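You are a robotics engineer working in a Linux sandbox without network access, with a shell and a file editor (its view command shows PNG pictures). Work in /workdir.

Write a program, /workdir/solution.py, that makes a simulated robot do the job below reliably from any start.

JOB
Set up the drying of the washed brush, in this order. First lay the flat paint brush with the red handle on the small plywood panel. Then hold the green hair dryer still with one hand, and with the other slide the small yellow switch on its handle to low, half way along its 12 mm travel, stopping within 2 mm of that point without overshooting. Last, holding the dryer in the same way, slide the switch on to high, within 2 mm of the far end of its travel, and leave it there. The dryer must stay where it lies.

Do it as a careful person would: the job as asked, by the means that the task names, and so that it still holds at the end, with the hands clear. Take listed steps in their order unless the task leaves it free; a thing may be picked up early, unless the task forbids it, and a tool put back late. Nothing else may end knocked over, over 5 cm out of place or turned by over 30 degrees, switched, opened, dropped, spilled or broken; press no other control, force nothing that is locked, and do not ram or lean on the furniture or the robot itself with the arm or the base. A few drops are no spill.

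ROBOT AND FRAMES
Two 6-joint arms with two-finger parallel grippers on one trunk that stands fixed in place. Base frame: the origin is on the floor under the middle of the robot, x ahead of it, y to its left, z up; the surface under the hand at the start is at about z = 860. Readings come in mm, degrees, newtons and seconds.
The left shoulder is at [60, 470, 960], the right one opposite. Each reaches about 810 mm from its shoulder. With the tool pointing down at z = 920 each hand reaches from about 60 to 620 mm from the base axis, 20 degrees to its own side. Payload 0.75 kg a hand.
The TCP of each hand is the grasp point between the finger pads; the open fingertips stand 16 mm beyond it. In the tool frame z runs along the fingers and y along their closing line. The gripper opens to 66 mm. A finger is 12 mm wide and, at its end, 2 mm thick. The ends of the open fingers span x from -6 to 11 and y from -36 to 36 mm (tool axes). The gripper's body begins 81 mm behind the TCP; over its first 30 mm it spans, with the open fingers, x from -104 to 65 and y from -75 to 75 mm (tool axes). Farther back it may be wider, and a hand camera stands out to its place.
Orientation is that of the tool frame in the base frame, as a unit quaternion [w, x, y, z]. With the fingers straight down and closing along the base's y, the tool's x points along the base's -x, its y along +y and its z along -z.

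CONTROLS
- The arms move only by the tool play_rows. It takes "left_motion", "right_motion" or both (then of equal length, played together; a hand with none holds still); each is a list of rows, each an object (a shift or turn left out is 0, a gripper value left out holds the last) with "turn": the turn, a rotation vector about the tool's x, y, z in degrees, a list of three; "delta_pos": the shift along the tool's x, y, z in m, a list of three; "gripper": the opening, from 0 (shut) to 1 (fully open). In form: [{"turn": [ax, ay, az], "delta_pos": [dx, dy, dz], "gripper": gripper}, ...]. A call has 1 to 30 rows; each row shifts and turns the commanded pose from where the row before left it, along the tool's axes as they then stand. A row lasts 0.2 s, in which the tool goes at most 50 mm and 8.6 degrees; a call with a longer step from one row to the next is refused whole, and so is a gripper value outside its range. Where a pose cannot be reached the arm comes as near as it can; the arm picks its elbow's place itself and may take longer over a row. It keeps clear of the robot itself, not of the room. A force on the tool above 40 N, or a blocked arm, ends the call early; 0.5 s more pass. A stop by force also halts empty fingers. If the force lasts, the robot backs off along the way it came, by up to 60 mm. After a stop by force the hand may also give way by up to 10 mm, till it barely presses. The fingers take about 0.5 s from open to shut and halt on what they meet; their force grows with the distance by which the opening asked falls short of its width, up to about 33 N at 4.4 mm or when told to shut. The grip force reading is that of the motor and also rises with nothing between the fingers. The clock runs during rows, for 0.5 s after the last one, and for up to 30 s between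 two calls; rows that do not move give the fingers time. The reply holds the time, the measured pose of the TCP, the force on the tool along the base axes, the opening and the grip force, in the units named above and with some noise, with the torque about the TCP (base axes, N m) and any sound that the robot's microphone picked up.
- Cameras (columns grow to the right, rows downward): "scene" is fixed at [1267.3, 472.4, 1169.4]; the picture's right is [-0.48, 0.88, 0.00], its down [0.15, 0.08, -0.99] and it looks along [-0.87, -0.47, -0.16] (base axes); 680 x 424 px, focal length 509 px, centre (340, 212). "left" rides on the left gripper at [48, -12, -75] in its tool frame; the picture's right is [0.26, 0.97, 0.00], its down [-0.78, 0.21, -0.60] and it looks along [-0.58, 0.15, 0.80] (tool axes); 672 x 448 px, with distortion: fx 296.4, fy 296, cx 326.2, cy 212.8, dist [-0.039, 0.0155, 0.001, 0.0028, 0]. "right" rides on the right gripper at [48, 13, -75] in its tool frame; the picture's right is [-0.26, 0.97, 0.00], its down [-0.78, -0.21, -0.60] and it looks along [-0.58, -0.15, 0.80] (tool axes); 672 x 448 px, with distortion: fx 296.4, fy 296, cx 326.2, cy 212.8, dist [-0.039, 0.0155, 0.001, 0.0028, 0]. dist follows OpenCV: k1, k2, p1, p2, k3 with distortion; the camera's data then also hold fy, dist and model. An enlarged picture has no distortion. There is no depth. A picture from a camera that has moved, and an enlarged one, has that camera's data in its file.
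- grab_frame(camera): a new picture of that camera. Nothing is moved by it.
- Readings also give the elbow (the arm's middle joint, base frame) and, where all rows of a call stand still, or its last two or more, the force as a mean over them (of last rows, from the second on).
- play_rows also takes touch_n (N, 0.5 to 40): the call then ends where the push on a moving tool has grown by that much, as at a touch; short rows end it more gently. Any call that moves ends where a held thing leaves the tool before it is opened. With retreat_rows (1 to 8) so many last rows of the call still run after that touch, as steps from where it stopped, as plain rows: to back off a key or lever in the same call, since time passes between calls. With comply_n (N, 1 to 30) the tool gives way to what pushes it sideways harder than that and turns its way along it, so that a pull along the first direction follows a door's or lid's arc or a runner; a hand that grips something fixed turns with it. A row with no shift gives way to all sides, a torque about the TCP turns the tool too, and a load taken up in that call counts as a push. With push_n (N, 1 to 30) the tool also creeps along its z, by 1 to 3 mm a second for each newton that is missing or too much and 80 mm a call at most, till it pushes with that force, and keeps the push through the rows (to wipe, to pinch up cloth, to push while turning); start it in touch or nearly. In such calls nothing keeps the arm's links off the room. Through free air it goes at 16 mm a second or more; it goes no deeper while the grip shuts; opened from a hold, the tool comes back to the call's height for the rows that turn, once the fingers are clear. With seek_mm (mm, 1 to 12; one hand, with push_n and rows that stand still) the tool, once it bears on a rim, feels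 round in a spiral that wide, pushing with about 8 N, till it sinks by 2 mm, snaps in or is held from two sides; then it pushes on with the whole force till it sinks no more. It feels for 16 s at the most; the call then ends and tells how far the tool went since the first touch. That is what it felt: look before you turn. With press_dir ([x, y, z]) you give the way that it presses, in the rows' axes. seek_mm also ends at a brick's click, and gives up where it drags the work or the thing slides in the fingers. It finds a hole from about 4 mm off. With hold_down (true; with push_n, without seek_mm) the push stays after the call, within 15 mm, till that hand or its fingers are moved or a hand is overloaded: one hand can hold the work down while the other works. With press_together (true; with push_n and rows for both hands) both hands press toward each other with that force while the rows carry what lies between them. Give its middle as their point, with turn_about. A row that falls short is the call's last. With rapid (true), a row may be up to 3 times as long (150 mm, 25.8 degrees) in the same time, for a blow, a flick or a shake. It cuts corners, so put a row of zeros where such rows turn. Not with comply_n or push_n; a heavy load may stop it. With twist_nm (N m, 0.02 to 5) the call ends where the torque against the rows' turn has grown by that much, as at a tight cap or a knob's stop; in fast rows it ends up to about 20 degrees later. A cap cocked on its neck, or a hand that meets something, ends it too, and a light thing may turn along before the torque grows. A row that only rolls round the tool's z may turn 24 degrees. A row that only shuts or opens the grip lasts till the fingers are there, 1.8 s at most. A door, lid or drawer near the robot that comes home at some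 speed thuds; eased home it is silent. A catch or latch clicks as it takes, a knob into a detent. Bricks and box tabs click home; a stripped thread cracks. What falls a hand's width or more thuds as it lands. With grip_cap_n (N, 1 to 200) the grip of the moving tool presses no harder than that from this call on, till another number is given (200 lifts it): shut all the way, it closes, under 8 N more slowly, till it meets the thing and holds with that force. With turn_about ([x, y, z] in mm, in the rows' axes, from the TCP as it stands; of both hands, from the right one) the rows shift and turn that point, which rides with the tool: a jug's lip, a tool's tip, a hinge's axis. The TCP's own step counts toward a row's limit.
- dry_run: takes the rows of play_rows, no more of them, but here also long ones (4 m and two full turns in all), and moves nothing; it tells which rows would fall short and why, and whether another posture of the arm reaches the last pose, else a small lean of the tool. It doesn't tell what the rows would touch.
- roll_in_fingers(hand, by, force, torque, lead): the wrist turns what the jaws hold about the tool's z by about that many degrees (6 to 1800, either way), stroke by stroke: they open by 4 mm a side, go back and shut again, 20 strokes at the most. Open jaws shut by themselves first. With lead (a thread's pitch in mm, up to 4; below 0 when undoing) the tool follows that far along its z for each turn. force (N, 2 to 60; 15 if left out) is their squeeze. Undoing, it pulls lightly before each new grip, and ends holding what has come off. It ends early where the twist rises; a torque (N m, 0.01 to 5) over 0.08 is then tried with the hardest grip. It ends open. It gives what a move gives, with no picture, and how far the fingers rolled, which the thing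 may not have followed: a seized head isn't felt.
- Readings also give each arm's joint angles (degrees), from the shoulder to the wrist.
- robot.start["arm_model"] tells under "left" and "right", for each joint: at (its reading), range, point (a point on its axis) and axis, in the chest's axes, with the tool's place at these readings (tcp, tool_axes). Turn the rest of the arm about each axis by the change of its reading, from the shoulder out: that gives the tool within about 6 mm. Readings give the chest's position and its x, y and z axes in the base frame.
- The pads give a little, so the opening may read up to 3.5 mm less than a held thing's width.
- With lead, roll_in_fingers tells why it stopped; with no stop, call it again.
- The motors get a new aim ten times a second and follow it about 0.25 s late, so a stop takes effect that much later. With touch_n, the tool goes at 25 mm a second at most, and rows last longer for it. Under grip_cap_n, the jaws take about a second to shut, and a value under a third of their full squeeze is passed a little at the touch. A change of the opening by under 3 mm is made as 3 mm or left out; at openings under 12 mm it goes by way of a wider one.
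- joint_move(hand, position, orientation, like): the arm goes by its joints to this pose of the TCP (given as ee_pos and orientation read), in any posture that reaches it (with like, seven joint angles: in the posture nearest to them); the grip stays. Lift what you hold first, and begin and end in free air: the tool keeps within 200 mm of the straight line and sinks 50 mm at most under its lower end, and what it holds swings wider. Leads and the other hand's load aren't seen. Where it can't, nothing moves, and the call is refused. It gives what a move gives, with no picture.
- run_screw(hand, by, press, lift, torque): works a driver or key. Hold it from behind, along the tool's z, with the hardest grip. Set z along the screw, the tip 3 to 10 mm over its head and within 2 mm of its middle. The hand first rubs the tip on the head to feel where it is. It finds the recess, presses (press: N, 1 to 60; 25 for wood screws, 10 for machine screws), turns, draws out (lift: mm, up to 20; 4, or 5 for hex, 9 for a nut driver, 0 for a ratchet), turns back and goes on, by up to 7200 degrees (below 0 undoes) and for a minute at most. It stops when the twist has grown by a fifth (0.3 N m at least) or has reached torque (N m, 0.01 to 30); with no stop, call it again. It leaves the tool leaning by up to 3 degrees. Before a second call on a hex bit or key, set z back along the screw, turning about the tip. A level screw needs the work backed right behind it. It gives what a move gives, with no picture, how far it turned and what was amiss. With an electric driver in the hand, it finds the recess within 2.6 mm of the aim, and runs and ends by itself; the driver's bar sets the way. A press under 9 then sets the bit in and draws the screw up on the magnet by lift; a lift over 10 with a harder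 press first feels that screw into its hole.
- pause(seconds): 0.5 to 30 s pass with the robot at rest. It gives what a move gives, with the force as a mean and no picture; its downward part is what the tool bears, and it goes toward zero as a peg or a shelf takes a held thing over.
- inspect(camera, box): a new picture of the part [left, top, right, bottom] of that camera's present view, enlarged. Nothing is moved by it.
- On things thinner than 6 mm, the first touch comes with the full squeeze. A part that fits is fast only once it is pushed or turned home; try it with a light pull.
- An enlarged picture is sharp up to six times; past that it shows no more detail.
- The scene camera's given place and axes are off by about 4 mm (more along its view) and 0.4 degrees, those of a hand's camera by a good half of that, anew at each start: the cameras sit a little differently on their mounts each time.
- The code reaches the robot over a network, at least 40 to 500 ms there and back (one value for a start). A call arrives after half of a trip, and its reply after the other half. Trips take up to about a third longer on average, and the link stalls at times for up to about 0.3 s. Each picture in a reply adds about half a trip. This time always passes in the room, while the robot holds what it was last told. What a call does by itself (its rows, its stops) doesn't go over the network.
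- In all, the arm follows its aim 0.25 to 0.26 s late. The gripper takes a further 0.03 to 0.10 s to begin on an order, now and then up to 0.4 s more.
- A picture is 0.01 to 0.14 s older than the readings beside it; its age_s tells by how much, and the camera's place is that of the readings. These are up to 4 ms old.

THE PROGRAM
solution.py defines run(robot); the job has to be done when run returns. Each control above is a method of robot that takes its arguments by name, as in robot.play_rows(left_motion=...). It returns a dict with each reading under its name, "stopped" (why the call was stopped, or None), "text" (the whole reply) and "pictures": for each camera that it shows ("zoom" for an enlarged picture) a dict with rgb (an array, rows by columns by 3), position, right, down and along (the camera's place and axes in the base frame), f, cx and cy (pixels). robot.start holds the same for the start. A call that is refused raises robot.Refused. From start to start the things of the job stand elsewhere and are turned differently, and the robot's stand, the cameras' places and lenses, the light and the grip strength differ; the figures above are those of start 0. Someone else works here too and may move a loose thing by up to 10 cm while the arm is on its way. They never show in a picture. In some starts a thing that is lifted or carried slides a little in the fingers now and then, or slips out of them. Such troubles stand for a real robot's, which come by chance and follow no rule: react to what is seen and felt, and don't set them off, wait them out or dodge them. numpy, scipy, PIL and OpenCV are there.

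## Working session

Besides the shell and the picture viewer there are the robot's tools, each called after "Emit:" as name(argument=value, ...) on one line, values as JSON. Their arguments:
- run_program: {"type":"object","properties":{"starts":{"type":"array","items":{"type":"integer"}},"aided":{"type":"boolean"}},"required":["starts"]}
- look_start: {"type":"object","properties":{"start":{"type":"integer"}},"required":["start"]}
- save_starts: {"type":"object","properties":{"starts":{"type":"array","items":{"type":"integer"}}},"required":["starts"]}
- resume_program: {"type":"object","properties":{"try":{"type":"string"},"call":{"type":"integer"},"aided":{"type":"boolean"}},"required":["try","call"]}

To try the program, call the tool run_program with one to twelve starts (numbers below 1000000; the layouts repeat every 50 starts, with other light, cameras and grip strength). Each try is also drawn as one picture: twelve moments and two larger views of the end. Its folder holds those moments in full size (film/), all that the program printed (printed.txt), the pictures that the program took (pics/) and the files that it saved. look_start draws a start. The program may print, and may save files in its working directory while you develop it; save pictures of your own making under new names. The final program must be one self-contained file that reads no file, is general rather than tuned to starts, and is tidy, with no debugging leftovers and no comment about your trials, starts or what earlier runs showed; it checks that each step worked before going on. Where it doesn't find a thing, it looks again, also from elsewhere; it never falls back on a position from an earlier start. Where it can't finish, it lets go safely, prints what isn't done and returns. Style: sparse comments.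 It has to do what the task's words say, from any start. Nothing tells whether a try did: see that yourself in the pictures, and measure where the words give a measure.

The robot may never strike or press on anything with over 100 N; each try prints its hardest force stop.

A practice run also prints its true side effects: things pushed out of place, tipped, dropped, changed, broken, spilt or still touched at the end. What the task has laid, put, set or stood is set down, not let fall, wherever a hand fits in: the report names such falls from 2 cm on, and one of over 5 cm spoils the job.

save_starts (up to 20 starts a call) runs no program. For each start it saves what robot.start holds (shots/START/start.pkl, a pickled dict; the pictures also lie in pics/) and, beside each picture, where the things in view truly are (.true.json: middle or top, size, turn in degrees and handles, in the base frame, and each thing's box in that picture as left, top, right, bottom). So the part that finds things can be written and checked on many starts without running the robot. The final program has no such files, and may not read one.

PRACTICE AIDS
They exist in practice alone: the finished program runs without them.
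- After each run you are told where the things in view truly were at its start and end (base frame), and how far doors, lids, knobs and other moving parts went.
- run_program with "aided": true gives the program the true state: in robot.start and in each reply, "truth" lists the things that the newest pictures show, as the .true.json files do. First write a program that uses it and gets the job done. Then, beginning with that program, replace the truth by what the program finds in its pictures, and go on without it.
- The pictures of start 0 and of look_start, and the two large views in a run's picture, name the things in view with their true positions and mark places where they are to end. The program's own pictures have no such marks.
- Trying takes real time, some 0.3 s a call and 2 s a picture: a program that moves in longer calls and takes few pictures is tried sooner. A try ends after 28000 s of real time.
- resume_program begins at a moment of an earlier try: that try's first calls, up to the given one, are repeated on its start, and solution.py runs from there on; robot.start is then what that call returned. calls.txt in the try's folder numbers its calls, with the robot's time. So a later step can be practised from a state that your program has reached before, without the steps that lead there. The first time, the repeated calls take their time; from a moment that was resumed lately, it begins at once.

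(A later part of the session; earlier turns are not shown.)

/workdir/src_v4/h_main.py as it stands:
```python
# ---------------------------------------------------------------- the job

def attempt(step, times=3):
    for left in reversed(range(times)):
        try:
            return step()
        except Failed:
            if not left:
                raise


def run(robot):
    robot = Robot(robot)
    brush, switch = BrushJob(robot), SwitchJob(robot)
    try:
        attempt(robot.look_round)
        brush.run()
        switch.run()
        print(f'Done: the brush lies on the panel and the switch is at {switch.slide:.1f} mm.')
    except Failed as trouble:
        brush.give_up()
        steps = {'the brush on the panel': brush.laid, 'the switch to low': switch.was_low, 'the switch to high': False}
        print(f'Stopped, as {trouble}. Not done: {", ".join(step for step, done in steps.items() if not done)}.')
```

```bash
cd /workdir; sed -n '/take_hold/,$p' runs/024_start59/dbg.txt | grep -v "^ jaws\|^ go\|learn\|find" | cut -c1-180; echo; sed -n '/take_hold/,$p' runs/024_start63/dbg.txt | grep -v "^ jaws\|^ go" | cut -c1-130; grep -B7 -A5 "Brush:" runs/024_start55/dbg.txt | cut -c1-200
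```

```text
 take_hold c84-96 0.7s None
  f022 c99 fit dryer [ 493.2 -160.3  906.8] -107.8 up [8.3 7.9] err [ 3.8 -1.  -1.7  0.6 -0.5  2.5] {'yellow': (41, 1.0), 'plate': (75, 0.94), 'green': (81, 0.95)}
 watch c99-100 0.2s w 44.0/44.1 tip [39.3 -3.8 90.5] s -0.05 true -0.0 off -3.8 dryer [517.0, -128.0, 888.0] -109.0 12
 settle c100-103 0.0s right miss [ 1.3  0.8  1.4 -0.2  0.2 -0.3] lag [ 2.7 -1.9  4.8]
 watch c103-104 0.3s w 44.0/44.1 tip [ 18.1 -10.   37.2] s -0.01 true -0.0 off -10.0 dryer [517.0, -128.0, 888.0] -109.0 12
 settle c104-106 0.0s right miss [-0.4 -0.8 -0.2 -0.5  0.6 -0. ] lag [ 1.9 -0.3  2.5]
 watch c106-107 0.3s w 44.0/44.1 tip [ 5.5 -9.5 16.4] s 0.03 true -0.0 off -9.5 dryer [517.0, -128.0, 888.0] -109.0 12
 settle c107-110 0.0s right miss [ 0.5 -0.7  1.6 -0.3  0.7  0.2] lag [2.4 0.  1.8]
 watch c110-111 0.3s w 44.0/44.1 tip [  0.2 -11.2   1.7] s 0.03 true -0.0 off -11.2 dryer [517.0, -128.0, 888.0] -109.0 12
 watch c112-113 0.3s w 34.5/34.7 tip [-0.5 -6.8  1.7] s 0.21 true -0.0 off -7.1 dryer [517.0, -128.0, 888.0] -109.0 12
 watch c114-115 0.3s w 31.4/31.6 tip [-1.1 -6.1  1.7] s 0.45 true 0.4 off -6.6 dryer [517.0, -128.0, 888.0] -109.0 12
  f029 c117 fit dryer [ 494.3 -161.2  907. ] -107.8 up [7.6 8.1] err [ 4.8 -2.  -1.5  1.2 -0.9  2.5] {'yellow': (59, 1.0), 'plate': (33, 0.63), 'green': (53, 0.49)}
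 watch c116-117 0.3s w 28.3/28.5 tip [-1.6 -5.6  1.6] s 0.76 true 0.7 off -6.3 dryer [517.0, -128.0, 888.0] -109.0 12
  f030 c119 fit dryer [ 494.4 -161.1  907.1] -107.8 up [7.7 8.1] err [ 4.  -1.8 -1.4  1.1 -0.8  2.4] {'yellow': (59, 1.0), 'plate': (28, 0.58), 'green': (51, 0.49)}
 watch c118-119 0.3s w 25.2/25.7 tip [-1.9 -4.7  1.6] s 1.57 true 1.5 off -6.2 dryer [518.0, -128.0, 888.0] -109.0 12
  f031 c121 fit dryer [ 494.4 -160.9  907. ] -107.8 up [7.6 8.1] err [ 4.  -1.7 -1.4  1.2 -0.8  2.5] {'yellow': (60, 1.0), 'plate': (22, 0.56), 'green': (52, 0.51)}
 watch c120-121 0.2s w 22.1/21.8 tip [-2.2 -3.8  1.6] s 2.94 true 2.9 off -6.7 dryer [518.0, -128.0, 888.0] -109.0 12
  f032 c123 fit dryer [ 494.4 -161.   907.1] -107.8 up [7.7 8.1] err [ 4.  -1.7 -1.4  1.1 -0.8  2.4] {'yellow': (59, 1.0), 'plate': (18, 0.55), 'green': (53, 0.54)}
 watch c122-123 0.3s w 19.0/18.7 tip [-2.4 -2.6  1.7] s 4.40 true 4.1 off -7.0 dryer [518.0, -128.0, 888.0] -109.0 12
 watch c125-126 0.2s w 44.0/43.7 tip [-1.  -9.3  1.7] s 3.77 true 3.9 off -13.0 dryer [516.0, -129.0, 888.0] -109.0 11
 push_to c111-126 1.9s None
   [sound] 129 ['heard: click']
 settle c127-131 0.0s right miss [-1.6 -0.1 -0.2  0.1 -0.2 -0. ] lag [ -1.4  -2.2 -22.3]
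 watch c131-132 0.2s w 38.7/38.6 tip [ 5.4 -2.5 16.1] s 0.08 true 0.0 off -2.6 dryer [516.0, -129.0, 888.0] -109.0 11
Switch: the right hand does not get to its place.
   [sound] 146 ['heard: click']
 plan c153-159 3.1s holder left w 38 cost 1.4 at [  0.  -72.2  -9.3] z [-0.   0.8 -0.6] push 1.6 x [ 0.9  0.3 -0.4] z [-0.4 -0.1 -0.9]
  f038 c161 fit dryer [ 488.9 -165.6  914.3] -109.3 up [9.1 9. ] err [-0.5 -5.3  5.9 -0.5 -1.3  1.1] {'green': (131, 0.71)}
 settle c161-164 0.0s left miss [-0.5  1.5 -1.6  0.6  0.1  0.9] lag [-1.1  2.4  4.7]
  f039 c165 fit dryer [ 487.2 -164.7  912.7] -109.2 up [8.9 8.9] err [-2.3 -4.4  4.3 -0.3 -1.2  1.2] {'green': (94, 0.69)}
 settle c165-168 0.0s left miss [ 0.3  0.9 -0.3  0.1  0.   0.3] lag [-0.7 -0.9  4.1]
 take_hold c159-169 0.6s None
  f040 c173 fit dryer [ 492.8 -160.4  906.5] -108.2 up [8.9 7.8] err [ 4.3 -0.1 -1.9  0.1 -0.2  2.1] {'yellow': (44, 1.0), 'plate': (62, 0.87), 'green': (83, 0.7)}
 watch c173-174 0.3s w 44.0/43.7 tip [41.2  0.6 88.8] s -0.05 true -0.0 off 0.7 dryer [516.0, -129.0, 888.0] -109.0 12
 settle c174-176 0.0s right miss [-1.4  0.5 -2.6 -0.1  0.4  0.1] lag [ 1.6 -1.1  5.7]
 watch c176-177 0.3s w 44.0/43.7 tip [17.8 -4.7 41.1] s -0.06 true -0.0 off -4.6 dryer [516.0, -129.0, 888.0] -109.0 12
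 settle c177-179 0.0s right miss [-0.4  1.3 -1.2 -0.2 -0.   0.1] lag [ 2.2 -2.6  6. ]
 watch c179-180 0.2s w 44.1/43.7 tip [ 8.5 -8.2 17.1] s -0.01 true -0.0 off -8.2 dryer [517.0, -129.0, 888.0] -109.0 12
 settle c180-182 0.0s right miss [-0.8 -0.2  0.9  0.   0.1 -0.1] lag [ 3.3 -3.2  5.2]
 watch c182-183 0.2s w 44.1/43.7 tip [  1.7 -10.1   2.1] s 0.05 true -0.0 off -10.2 dryer [517.0, -129.0, 888.0] -109.0 12
  f045 c185 fit dryer [ 492.9 -161.8  907.4] -108.0 up [9.3 7.7] err [ 3.5 -1.5 -1.1 -0.3  0.1  2.3] {'yellow': (60, 0.87), 'plate': (59, 0.63), 'green': (0, 0.0)}
 watch c184-185 0.3s w 36.7/36.7 tip [ 0.4 -7.3  1.5] s 0.06 true -0.0 off -7.3 dryer [517.0, -129.0, 888.0] -109.0 12
 watch c186-187 0.2s w 33.6/33.5 tip [-0.3 -6.7  1.8] s 0.20 true 0.1 off -6.9 dryer [517.0, -129.0, 888.0] -109.0 12
  f047 c189 fit dryer [ 493.3 -161.8  907.3] -107.9 up [9.1 7.7] err [ 3.8 -1.5 -1.1 -0.1  0.   2.4] {'yellow': (56, 0.82), 'plate': (59, 0.63), 'green': (1, 0.03)}
 watch c188-189 0.2s w 30.5/30.8 tip [-1.6 -6.   1.5] s 0.53 true 0.5 off -6.5 dryer [517.0, -129.0, 888.0] -109.0 12
  f048 c191 fit dryer [ 493.4 -161.8  907.3] -108.0 up [9.4 7.7] err [ 3.9 -1.5 -1.1 -0.4  0.1  2.3] {'yellow': (59, 0.86), 'plate': (61, 0.65), 'green': (2, 0.06)}
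 watch c190-191 0.2s w 27.4/28.1 tip [-2.  -4.5  1.5] s 1.81 true 1.8 off -6.3 dryer [517.0, -129.0, 888.0] -109.0 12
  f049 c193 fit dryer [ 493.3 -161.8  907.3] -108.0 up [9.4 7.7] err [ 3.9 -1.6 -1.1 -0.3  0.1  2.2] {'yellow': (56, 0.8), 'plate': (59, 0.64), 'green': (2, 0.07)}
 watch c192-193 0.3s w 24.3/24.2 tip [-2.4 -2.9  1.6] s 3.91 true 3.9 off -6.8 dryer [517.0, -129.0, 888.0] -109.0 12
  f050 c195 fit dryer [ 493.4 -161.7  907.2] -108.0 up [9.2 7.7] err [ 4.  -1.5 -1.3 -0.2  0.   2.2] {'yellow': (63, 0.9), 'plate': (59, 0.65), 'green': (3, 0.1)}
 watch c194-195 0.3s w 21.2/21.4 tip [-2.9 -1.3  1.5] s 5.62 true 5.6 off -6.9 dryer [517.0, -129.0, 888.0] -109.0 12
 watch c197-198 0.2s w 44.0/44.1 tip [  0.7 -13.8   1.9] s 5.52 true 5.6 off -19.4 dryer [517.0, -129.0, 888.0] -109.0 12
 push_to c183-198 1.7s None
  f052 c201 fit dryer [ 494.2 -161.3  906.8] -107.9 up [8.9 7.5] err [ 4.8 -1.  -1.6  0.1  0.1  2.3] {'yellow': (68, 0.96), 'plate': (57, 0.63), 'green': (3, 0.11)}
 watch c200-201 0.2s w 18.3/17.9 tip [-3.1 -0.5  1.5] s 6.42 true 6.4 off -6.9 dryer [517.0, -129.0, 888.0] -109.0 12
 watch c202-203 0.2s w 18.3/17.9 tip [-3.  -0.5  1.6] s 6.44 true 6.5 off -6.9 dryer [517.0, -129.0, 888.0] -109.0 12
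  f054 c205 fit dryer [ 494.2 -161.3  906.9] -107.9 up [9.1 7.5] err [ 4.7 -1.  -1.5 -0.   0.2  2.4] {'yellow': (66, 0.93), 'plate': (54, 0.61), 'green': (2, 0.07)}
 watch c204-205 0.2s w 18.3/17.9 tip [-3.4 -0.2  1.5] s 6.73 true 6.7 off -7.0 dryer [517.0, -129.0, 888.0] -109.0 12
  f055 c207 fit dryer [ 494.3 -161.3  907. ] -107.8 up [9.  7.5] err [ 3.9 -1.  -1.5  0.   0.2  2.4] {'yellow': (68, 0.96), 'plate': (56, 0.63), 'green': (1, 0.03)}
 watch c206-207 0.3s w 18.3/17.9 tip [-4.1  0.7  1.7] s 7.69 true 7.7 off -7.0 dryer [518.0, -129.0, 888.0] -109.0 12
  f056 c209 fit dryer [ 494.3 -161.2  907.2] -107.9 up [9.  7.5] err [ 3.9 -1.  -1.2  0.   0.1  2.3] {'yellow': (69, 0.97), 'plate': (55, 0.62), 'green': (2, 0.06)}
 watch c208-209 0.3s w 18.3/17.9 tip [-4.4  1.3  1.6] s 8.28 true 8.3 off -7.0 dryer [518.0, -129.0, 888.0] -109.0 12
   [sound] 210 ['heard: click']
 watch c211-212 0.2s w 44.0/43.7 tip [  0.  -10.9   1.9] s 11.90 true 12.0 off -22.8 dryer [519.0, -128.0, 888.0] -109.0 12
 push_to c198-212 1.4s None
  f058 c215 fit dryer [ 495.2 -160.6  906.8] -107.6 up [8.8 7.3] err [ 3.8 -1.3 -1.6  0.3  0.3  2.6] {'yellow': (79, 0.99), 'plate': (48, 0.49), 'green': (0, 0.0)}
Switch: the switch is not in sight.
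 plan c223-229 3.2s holder left w 38 cost 1.4 at [  0.  -72.2  -9.3] z [-0.   0.8 -0.6] push 2.0 x [-0.8  0.1  0.6] z [-0.6  0.1 -0.8]
  f062 c231 fit dryer [ 491.4 -164.9  915.1] -109.0 up [9. 9.] err [ 0.  -5.6  6.6 -0.4 -1.3  1.4] {'green': (133, 0.73)}
 settle c231-233 0.0s left miss [ 1.9 -1.9 -0.7  0.  -0.1  0.1] lag [-2.2  1.8  5. ]
  f063 c234 fit dryer [ 489.7 -163.9  913.2] -108.8 up [8.8 8.9] err [-1.8 -4.6  4.8 -0.2 -1.2  1.6] {'green': (93, 0.64)}
 settle c234-236 0.0s left miss [1.  0.6 0.1 0.2 0.1 0.4] lag [-0.9  0.7  3.6]
 take_hold c229-237 0.5s None
  f064 c241 fit dryer [ 496.7 -161.4  909. ] -107.9 up [9.1 8.1] err [ 5.7 -0.7  0.6 -0.3 -0.4  1.4] {'yellow': (43, 1.0), 'plate': (70, 0.97), 'green': (62, 0.81)}
 watch c241-242 0.3s w 44.0/43.7 tip [ 62.2 -21.2  72.6] s 11.97 true 12.0 off -33.2 dryer [518.0, -129.0, 888.0] -108.0 12
 settle c242-246 0.0s right miss [ 0.3  0.1 -0.8 -0.1  0.5  0.1] lag [ 0.3 -1.6  5.1]
 watch c246-247 0.2s w 44.0/43.7 tip [ 24.2 -14.8  34.8] s 11.96 true 12.0 off -26.8 dryer [519.0, -129.0, 888.0] -108.0 12
 watch c249-250 0.2s w 40.0/39.8 tip [ 36.2 -16.9  43. ] s 12.01 true 12.0 off -28.9 dryer [519.0, -129.0, 888.0] -108.0 12
Done: the brush lies on the panel and the switch is at 12.0 mm.

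 take_hold c86-103 0.6s None
  f021 c106 fit dryer [ 407.7 -116.6  906.4] -140.0 up [0.7 8. ] err [ 1.2 -7.4  1.2 -0.7  0.4 -0. ] {'yellow': (37, 0.86), 'plate
 watch c106-107 0.3s w 44.0/43.9 tip [44.5  0.9 91.6] s -0.02 true -0.0 off 1.0 dryer [448.0, -94.0, 891.0] -140.0 8
 settle c107-110 0.0s right miss [-1.1 -1.4 -2.1 -0.4  0.5 -0.1] lag [-0.3  1.5  7.5]
 watch c110-111 0.2s w 44.0/43.9 tip [17.  -6.5 41.1] s -0.03 true -0.0 off -6.4 dryer [448.0, -94.0, 891.0] -140.0 8
 settle c111-113 0.0s right miss [-1.5 -0.4 -1.4 -1.1  0.5 -0. ] lag [0.  1.9 6.2]
 watch c113-114 0.3s w 44.0/43.9 tip [ 6.  -8.  17.4] s -0.06 true -0.0 off -7.9 dryer [448.0, -94.0, 891.0] -140.0 8
 settle c114-117 0.0s right miss [-0.5 -1.2 -0.7 -1.1  0.7 -0. ] lag [1.7 1.2 6.5]
 watch c117-118 0.2s w 44.0/43.9 tip [  1.  -11.    3.8] s -0.01 true 0.0 off -11.0 dryer [448.0, -95.0, 891.0] -140.0 8
 watch c119-120 0.2s w 35.0/35.1 tip [ 0.2 -6.8  2.9] s 0.07 true 0.1 off -6.8 dryer [448.0, -95.0, 891.0] -140.0 8
 watch c121-122 0.2s w 31.9/32.2 tip [ 0.1 -6.5  2.3] s 0.28 true 0.3 off -6.8 dryer [448.0, -95.0, 891.0] -140.0 8
 watch c123-124 0.3s w 28.8/29.4 tip [ 0.1 -5.9  1.9] s 0.71 true 0.7 off -6.6 dryer [448.0, -95.0, 891.0] -140.0 8
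 watch c125-126 0.2s w 25.7/25.5 tip [ 0.  -5.2  1.5] s 1.78 true 1.9 off -6.9 dryer [448.0, -95.0, 891.0] -140.0 8
 watch c127-128 0.2s w 22.6/22.9 tip [-0.5 -2.5  1.4] s 4.35 true 4.4 off -6.8 dryer [448.0, -95.0, 891.0] -140.0 8
 watch c129-130 0.2s w 19.5/20.3 tip [-1.4  0.3  1.4] s 7.04 true 7.1 off -6.7 dryer [448.0, -95.0, 891.0] -140.0 8
 watch c132-133 0.2s w 44.0/44.2 tip [  2.2 -12.5   1.5] s 7.07 true 7.1 off -19.6 dryer [448.0, -95.0, 891.0] -140.0 8
 push_to c118-133 1.6s None
   [sound] 135 ['heard: click']
 watch c135-136 0.2s w 17.9/18.7 tip [-1.9  3.1  1.3] s 11.96 true 12.0 off -8.9 dryer [448.0, -95.0, 891.0] -140.0 8
 watch c138-139 0.3s w 41.6/41.1 tip [ 1.2 -8.6  1.4] s 11.96 true 12.0 off -20.6 dryer [448.0, -95.0, 891.0] -140.0 8
 push_to c133-139 0.5s None
 watch c140-141 0.3s w 40.0/41.1 tip [13.  -5.8 12.7] s 11.94 true 12.0 off -17.8 dryer [448.0, -95.0, 891.0] -140.0 8
Done: the brush lies on the panel and the switch is at 11.9 mm.
  f007 c14 find brush [ 480.5 -483.3  874.6] 137.4 up [-1.1 -1.3] err [ -2.5 -16.3   6.6   0.2  -1.7  -0.6] {'red': (129, 1.0), 'bristle': (60, 0.98)}
  cord gap 980.2282608695652 {'handle': np.float64(982.85), 'ferrule': np.float64(972.75)}
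 go c14-15 0.0s right [-12.5  39.1  48.4   9.9 106.4  31.5] miss [-0.7 -3.   2.8] w 65.9
 settle c15-16 0.0s right miss [ 0.5  0.6  1.5 -0.6 -0.5  0.2] lag [ 0.2  2.3 -4.4]
  f008 c17 fit brush [ 479.3 -475.6  870. ] 138.6 up [-0.9 -1.5] err [-3.7 -8.6  2.   0.5 -1.7  0.6] {'red': (139, 1.0)}
 settle c17-19 0.0s right miss [ 1.5  1.   1.9 -0.2 -0.5  0.1] lag [-1.3 -0.3 -8.5]
  f009 c20 fit brush [ 479.3 -475.6  870. ] 138.6 up [-0.9 -1.5] err [ 1.3 76.4  2.   0.6 -1.7 -5.4] {'red': (0, 0.0)}
Brush: the brush is not where the right hand saw it.
 go c21-22 0.0s right [  0.  -16.5  99.8   0.   96.8  30.7] miss [-4.7  0.4  3.6] w 65.9
  f010 c23 find brush [ 466.1 -550.4  862.3] 144.0 up [ 0.1 -0.4] err [-11.9   1.6  -5.7   0.4  -0.1   0. ] {'red': (104, 1.0), 'bristle': (41, 0.89)}
 go c23-24 0.0s right [ -7.8  -2.9  74.3   0.  108.6   3.4] miss [ 0.8 -1.1  2.5] w 65.9
  f011 c25 find brush [ 468.6 -571.2  874. ] 143.1 up [-0.4  0.4] err [ -9.4 -19.2   6.   -0.5  -0.1  -0.9] {'red': (108, 0.98), 'bristle': (58, 0.92)}
  cord gap 980.2282608695652 {'handle': np.float64(982.85), 'ferrule': np.float64(972.75)}
```

```bash
cd /workdir && ls && wc -l src/*.py && cat build.sh && cat src/g_switch.py src/h_main.py
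```

```text
__pycache__
build.sh
dev
pics
runs
shots
solution.py
src
src_v1
src_v2
src_v3
src_v4
src_v5
start0
   91 src/a_base.py
   75 src/b_shapes.py
  290 src/c_vision.py
  235 src/d_arm.py
  183 src/e_room.py
  231 src/f_brush.py
  278 src/g_switch.py
   14 src/h_main.py
 1397 total
#!/bin/bash
# usage: build.sh main.py [nodbg]
cd /workdir
cat src/a_base.py src/b_shapes.py src/c_vision.py src/d_arm.py src/e_room.py src/f_brush.py $(ls src/g_*.py 2>/dev/null) $1 > solution.py
[ -z "$2" ] && cat dev/dbg.py >> solution.py
python3 -m py_compile solution.py && wc -l solution.py
# ---------------------------------------------------------------- the switch

LOW, HIGH = 6.0, 12.0
TIP_HEIGHT, RUN_UP, ASTRIDE, GRIP_STEP = 3.0, 4.0, 44.0, 3.1


class Hold:
    """A way to hold the dryer: the tool in its frame, and the width that the fingers pinch (0 if they press down, shut)."""

    def __init__(self, cost, tool, width):
        self.cost, self.tool, self.width, self.opening = cost, tool, width, width and OPEN

    def way_in(self, dryer):
        pose = dryer @ self.tool
        if self.width:
            return [pose.back(90), pose.back(40), pose]
        return [pose.back(60).shifted(45 * Z), pose.shifted(40 * Z), pose]


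def holds(arm, dryer):
    for facing, lean, roll in itertools.product((0, 180), range(-20, 71, 10), range(-45, 46, 15)):
        R = rot(X, roll) @ rot(Y, -lean) @ rot(Z, facing) @ DOWN
        yield Hold(abs(lean - 30) / 40 + abs(roll) / 40 + facing / 180, Pose((-106, BARREL_Y, BARREL_Z) - R @ (3.7, 0, 5), R), 54)
    for facing, lean, roll in itertools.product((90, -90), range(10, 61, 10), (-16, -8, 0, 8, 16)):
        R = rot(Y, roll) @ rot(X, lean) @ rot(Z, facing) @ DOWN
        yield Hold(1 + abs(lean - 35) / 40 + abs(roll) / 15, Pose((0, -70, BARREL_Z) - R @ (3.7, 0, 6), R), 38)
    for cost, top in press_points(arm, dryer):
        for aside, lean, facing in itertools.product((-50, -25, 0, 25, 50), (20, 35, 50, 60, 68, 74, 79), range(0, 360, 90)):
            R = rot(Z, heading(top - arm.shoulder) + aside) @ rot(Y, -lean) @ rot(Z, facing) @ DOWN
            low = min(fingers(0, 0)[0][2] @ R.T, key=lambda point: point[2])
            tip = np.r_[(R @ (3.7, 0, 16))[:2], low[2]]
            blind = facing == 180 and lean > 60
            yield Hold(7 + cost + lean / 50 + (facing > 0) + 6 * blind, dryer.inv @ Pose(top - tip, R), 0)


def press_points(arm, dryer):
    """Places on top of the dryer; a press costs more where it rocks the dryer or bears on the barrel's flank."""
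    firm = (-110, -30) if dryer.R[2, 0] > 0.07 else (-20, 25)
    flank = unit(dryer.R[:, 1] * [1, 1, 0]) * np.sign(dryer.inv(arm.shoulder)[1] - BARREL_Y)
    for x, off in [(x, 0) for x in (26, 10, -12, -35, -60, -85, -118)] + [(26, 0.3), (-120, 0.35)]:
        radius = np.interp(x, *np.transpose(BARREL[::-1]))
        rocks = np.clip(max(firm[0] - x, x - firm[1]) / 5, 0, 6)
        yield rocks + 8 * off, dryer((x, BARREL_Y, BARREL_Z)) + radius * unit(Z + off * flank)
    yield 1, dryer((0, -76, 0))


class Push:
    """A way to stand astride the switch, so that the finger behind it pushes as the grip closes while the arm rests."""

    def __init__(self, facing, yaw, pitch, aside):
        R = rot(Z, yaw) @ rot(X, pitch) @ rot(Y, aside) @ rot(Z, facing) @ DOWN
        self.side, self.opening, self.narrowest = -np.sign(R[1, 1]), ASTRIDE, 15 + abs(yaw) / 6
        finger = np.vstack([fingers(0, d, d)[int(self.side < 0)][2] for d in range(8)])
        height = finger @ R[2] - min(finger @ R[2])
        low = finger[height < 3.5] @ R.T
        self.lead = np.array([low[:, 0].mean(), low[:, 1].max(), low[:, 2].min()]) @ R
        stroke = -self.side * R[:, 1]
        at = (0, SWITCH_BACK, TIP_HEIGHT) - RUN_UP * stroke - 4 * stroke * [1, 0, 1]
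        self.tool = Pose(at - R @ self.tip(ASTRIDE), R)
        points = self.tool(np.vstack([cloud for d in range(0, 64, 6) for _, _, cloud in fingers(ASTRIDE, d, d)]))
        radius = np.interp(points[:, 0], *np.transpose(BARREL[::-1]))
        self.gap = min(np.hypot(points[:, 1] - BARREL_Y, points[:, 2] - BARREL_Z) - radius)
        steep = unit(self.tool((48, 0, -75)))[2]
        self.cost = (yaw / 16) ** 2 + pitch / 5 + (aside / 30) ** 2 + max(0, 0.7 - steep) * 8 + max(0, 8 - self.gap) / 2

    def tip(self, width):
        return self.lead + self.side * width / 2 * Y

    def way_in(self, dryer):
        return [(dryer @ self.tool).back(mm) for mm in (95, 40, 0)]


PUSHES = [push for push in itertools.starmap(Push, itertools.product(
    (0, 180), range(-24, 25, 8), (0, 5, 10), range(-56, 57, 8))) if push.gap > 3]


class SwitchJob:
    def __init__(self, robot):
        self.robot, self.dryer = robot, robot.dryer
        self.holder = self.slider = self.hold = self.push = self.seen = None
        self.slide, self.width, self.was_low = 0.0, ASTRIDE, False
        self.failed, self.flank = [], []

    def run(self):
        for _ in range(6):
            try:
                self.plan()
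                self.take_hold()
                self.reach_switch()
                if not self.was_low:
                    self.set_low()
                self.set_high()
                return
            except Failed as trouble:
                print(f'Switch: {trouble}.')
                if self.holder:
                    self.failed.append(self.push if self.slider.width < OPEN - 5 else self.hold)
            finally:
                self.let_go()
        raise Failed('the switch could not be set')

    def let_go(self):
        if self.holder:
            for arm, width in ((self.slider, ASTRIDE - 4), (self.holder, self.hold.opening)):
                if not width:
                    attempt(lambda: arm.play([arm.reading.shifted(30 * Z)], 10))
                attempt(lambda: self.robot.withdraw(arm, width))
                attempt(lambda: self.robot.park(arm))
                arm.jaws(OPEN)
        self.holder = self.slider = None

    def plan(self):
        """Looks at the dryer with both hands, so that they agree on its place, and shares out the work."""
        robot, dryer = self.robot, self.dryer
        robot.spot(dryer)
        robot.survey(dryer, 300, robot.right, robot.left)
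        options = [option for arm in (robot.left, robot.right) for option in self.pairs(arm)]
        if not options:
            raise Failed('the two hands cannot both reach the dryer')
        _, self.holder, self.hold, self.push = min(options, key=lambda option: option[0])
        self.slider = self.holder.other

    def feasible(self, arm, ways):
        """The ways that an arm can take, best first, with their costs and the arm's balls along them."""
        options = []
        for way in ways:
            postures = arm.postures(way.way_in(self.dryer.pose))
            if postures:
                balls = [arm.balls(q, way.opening) for q in postures]
                gap = min(self.robot.room(each, ('dryer',)) for each in balls)
                if gap > 5:
                    restless = isinstance(way, Push) * max(0, 42 - postures[-1][2]) / 4
                    again = sum(np.less(way.tool.gap(other.tool), (20, 20)).all() for other in self.failed)
                    cost = way.cost + max(map(arm.strain, postures)) + max(0, 20 - gap) / 5 + restless + 2 * again
                    options.append((cost, way, balls))
        return sorted(options, key=lambda option: option[0])

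    def pairs(self, holder):
        pushes = self.feasible(holder.other, PUSHES)[:150]
        if pushes:
            swept = np.vstack([np.vstack(balls) for _, _, balls in pushes])
            for cost, hold, balls in self.feasible(holder, holds(holder, self.dryer.pose))[:150]:
                apart = ball_gaps(swept, balls[-1]).reshape(len(pushes), -1).min(1)
                costs = cost + np.array([option[0] for option in pushes]) + np.maximum(0, 40 - apart) / 6 + 1e3 * (apart < 15)
                if costs.min() < 1e3:
                    yield costs.min(), holder, hold, pushes[costs.argmin()][1]

    def take_hold(self):
        robot, arm, hold = self.robot, self.holder, self.hold
        robot.park(self.slider)
        seen = self.dryer.pose
        robot.go(arm, arm.postures(hold.way_in(seen))[0])
        seen = robot.track(arm, self.dryer, seen, 8, 2)
        arm.settle(hold.way_in(seen)[1], 3)
        seen = robot.track(arm, self.dryer, seen, 4, 1)
        if hold.width:
            arm.settle(seen @ hold.tool, 1.2)
            arm.jaws(0, 16)
            self.check_hold()
        else:
            arm.jaws(0)
            arm.settle(hold.way_in(seen)[1], 2)
            if not arm.lower(seen @ hold.tool, 7, 22):
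                raise Failed('the fingers do not bear on the dryer')

    def check_hold(self):
        if abs(self.holder.width - self.hold.width) > 7:
            raise Failed('the fingers do not hold the dryer')

    def reach_switch(self):
        robot, arm, push = self.robot, self.slider, self.push
        self.seen = self.dryer.pose
        self.grip(ASTRIDE)
        robot.go(arm, arm.postures(push.way_in(self.seen))[0])
        self.seen = robot.track(arm, self.dryer, self.seen, 8, 2)
        self.watch(7)
        arm.settle(push.way_in(self.seen)[1], 3)
        self.watch(4)

    def step_up(self, closer):
        """Sets the pushing fingertip a little behind the switch, lower than its top, with no push stored in the arm."""
        arm, push = self.slider, self.push
        self.grip(ASTRIDE - self.slide - closer)
        goal = push.tool.shifted((ASTRIDE - self.width) / 2 * Y)
        for back, mm in ((14, 2.5), (0, 1.8), (0, 1.5), (0, 1.5)):
            arm.settle((self.seen @ goal).back(back), mm)
            self.watch(4)
            x, y, z = self.tip() - goal(push.tip(self.width))
            if abs(x) < 2.5 and abs(y) < 2.5 and z < 2:
                break
        else:
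            raise Failed('the finger does not get behind the switch')
        forward = unit(self.seen.R[:, 1] * [1, 1, 0])
        stored = (arm.aim.p - arm.reading.p) @ forward
        if stored > 3:
            arm.nudge((2 - stored) * forward)
            self.watch(4)

    def watch(self, reach):
        """Measures the dryer's pose and the switch's travel in an enlarged picture."""
        view = self.slider.see(self.seen(block((-26, 26), (-14, 34), (0,))))
        wide = self.width > ASTRIDE - 5
        prior = near(self.seen, 4, (1 if wide else 0.1, 1, 1))
        fit = Fit([view], DRYER, self.seen, prior, (reach, reach / 2), self.slide)
        fits = [Fit([view], DRYER, fit.pose, prior, (2, 1, 0.5), slide) for slide in (fit.slide, 0, 4, 8, 12)]
        fit = max(fits, key=lambda fit: fit.count.get('yellow', 0) + fit.count.get('plate', 0))
        if not (fit.shows('yellow', 12) and (fit.shows('plate', 12, 0.5) or not wide) and -1 < fit.slide < HIGH + 2):
            raise Failed('the switch is not in sight')
        shift = self.creep(view, fit)
        self.seen, self.slide = fit.pose @ Pose(shift * Y), fit.slide - shift

    def creep(self, view, fit):
        """While the fingers hide both ends of the switch's plate, the barrel's flank tells how far the dryer gives way."""
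        x, y, _ = np.vstack([pair[1] for pair in fit.pairs]).T
        ends_show = ((abs(y - 7) > 18.9) & (abs(x) < 7.9)).sum() > 2
        if ends_show:
            points = fit.pose.inv(np.vstack([part[1] for part in outline(view, DRYER, fit.pose, fit.slide)]))
            self.flank = points[(points[:, 1] > 38) & (abs(points[:, 0]) > 20.5)]
        if not len(self.flank):
            return 0
        shifts, clear = flank_shifts(view, fit.pose, self.flank)
        if ends_show:
            self.flank = (self.flank + shifts[:, None] * Y)[clear]
        return 0 if ends_show or clear.sum() < 2 else np.median(shifts[clear])

    def tip(self):
        return self.seen.inv(self.slider.pose(self.push.tip(self.width)))

    def gap(self):
        return SWITCH_BACK + self.slide - self.tip()[1]

    def grip(self, width):
        if abs(width - self.slider.width) > 1.5:
            self.slider.jaws(width)
        self.width = width

    def push_to(self, least, lunge=0):
        """Closes the grip by its smallest steps, looking after each, till the switch is that far; then lets it come to rest."""
        self.check_hold()
        start, step = self.seen, max(2 * self.gap(), GRIP_STEP)
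        for _ in range(5 if lunge else 12):
            if self.slide > least or self.seen.gap(start)[0] > 8 or self.gap() < -5:
                break
            if lunge:
                self.slider.nudge(lunge * self.seen.R[:, 1])
            if self.width - GRIP_STEP >= self.push.narrowest:
                self.grip(max(self.width - step, self.push.narrowest))
            elif not lunge:
                break
            step = GRIP_STEP
            self.watch(4)
        ahead = self.tip()[1] + self.width / 2 - self.push.tool(self.push.tip(0))[1]
        self.grip(max(ASTRIDE - 2 * max(ahead, 0), min(self.width + 7, ASTRIDE)))
        self.robot.link.call('pause', seconds=2.5)
        self.watch(4)

    def set_low(self):
        for closer in (0, 1.5, 2.5, 3):
            if self.slide < LOW - 1.6:
                self.step_up(closer)
                self.push_to(LOW - 1.35)
        if self.slide < LOW - 1.6:
            raise Failed('the switch does not stay at low')
        if self.slide > LOW + 2:
            print(f'Not done: the switch went past low, to {self.slide:.1f} mm.')
        self.was_low = True

    def set_high(self):
        for least in (9, 10, 11):
            if self.slide < HIGH - 1.2:
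                if self.tip()[2] > TIP_HEIGHT + 2 or least > 9:
                    self.step_up(0)
                self.push_to(least, 1.5)
        self.grip(ASTRIDE - 4)
        self.slider.nudge(-30 * self.slider.pose.R[:, 2])
        self.watch(4)
        if self.slide < HIGH - 1.7:
            raise Failed('the switch does not stay at high')
# ---------------------------------------------------------------- the job

def run(robot):
    robot = Robot(robot)
    brush, switch = BrushJob(robot), SwitchJob(robot)
    try:
        attempt(robot.look_round)
        brush.run()
        switch.run()
        print(f'Done: the brush lies on the panel and the switch is at {switch.slide:.1f} mm.')
    except Failed as trouble:
        brush.give_up()
        steps = {'the brush on the panel': brush.laid, 'the switch to low': switch.was_low, 'the switch to high': False}
        print(f'Stopped, as {trouble}. Not done: {", ".join(step for step, done in steps.items() if not done)}.')
```

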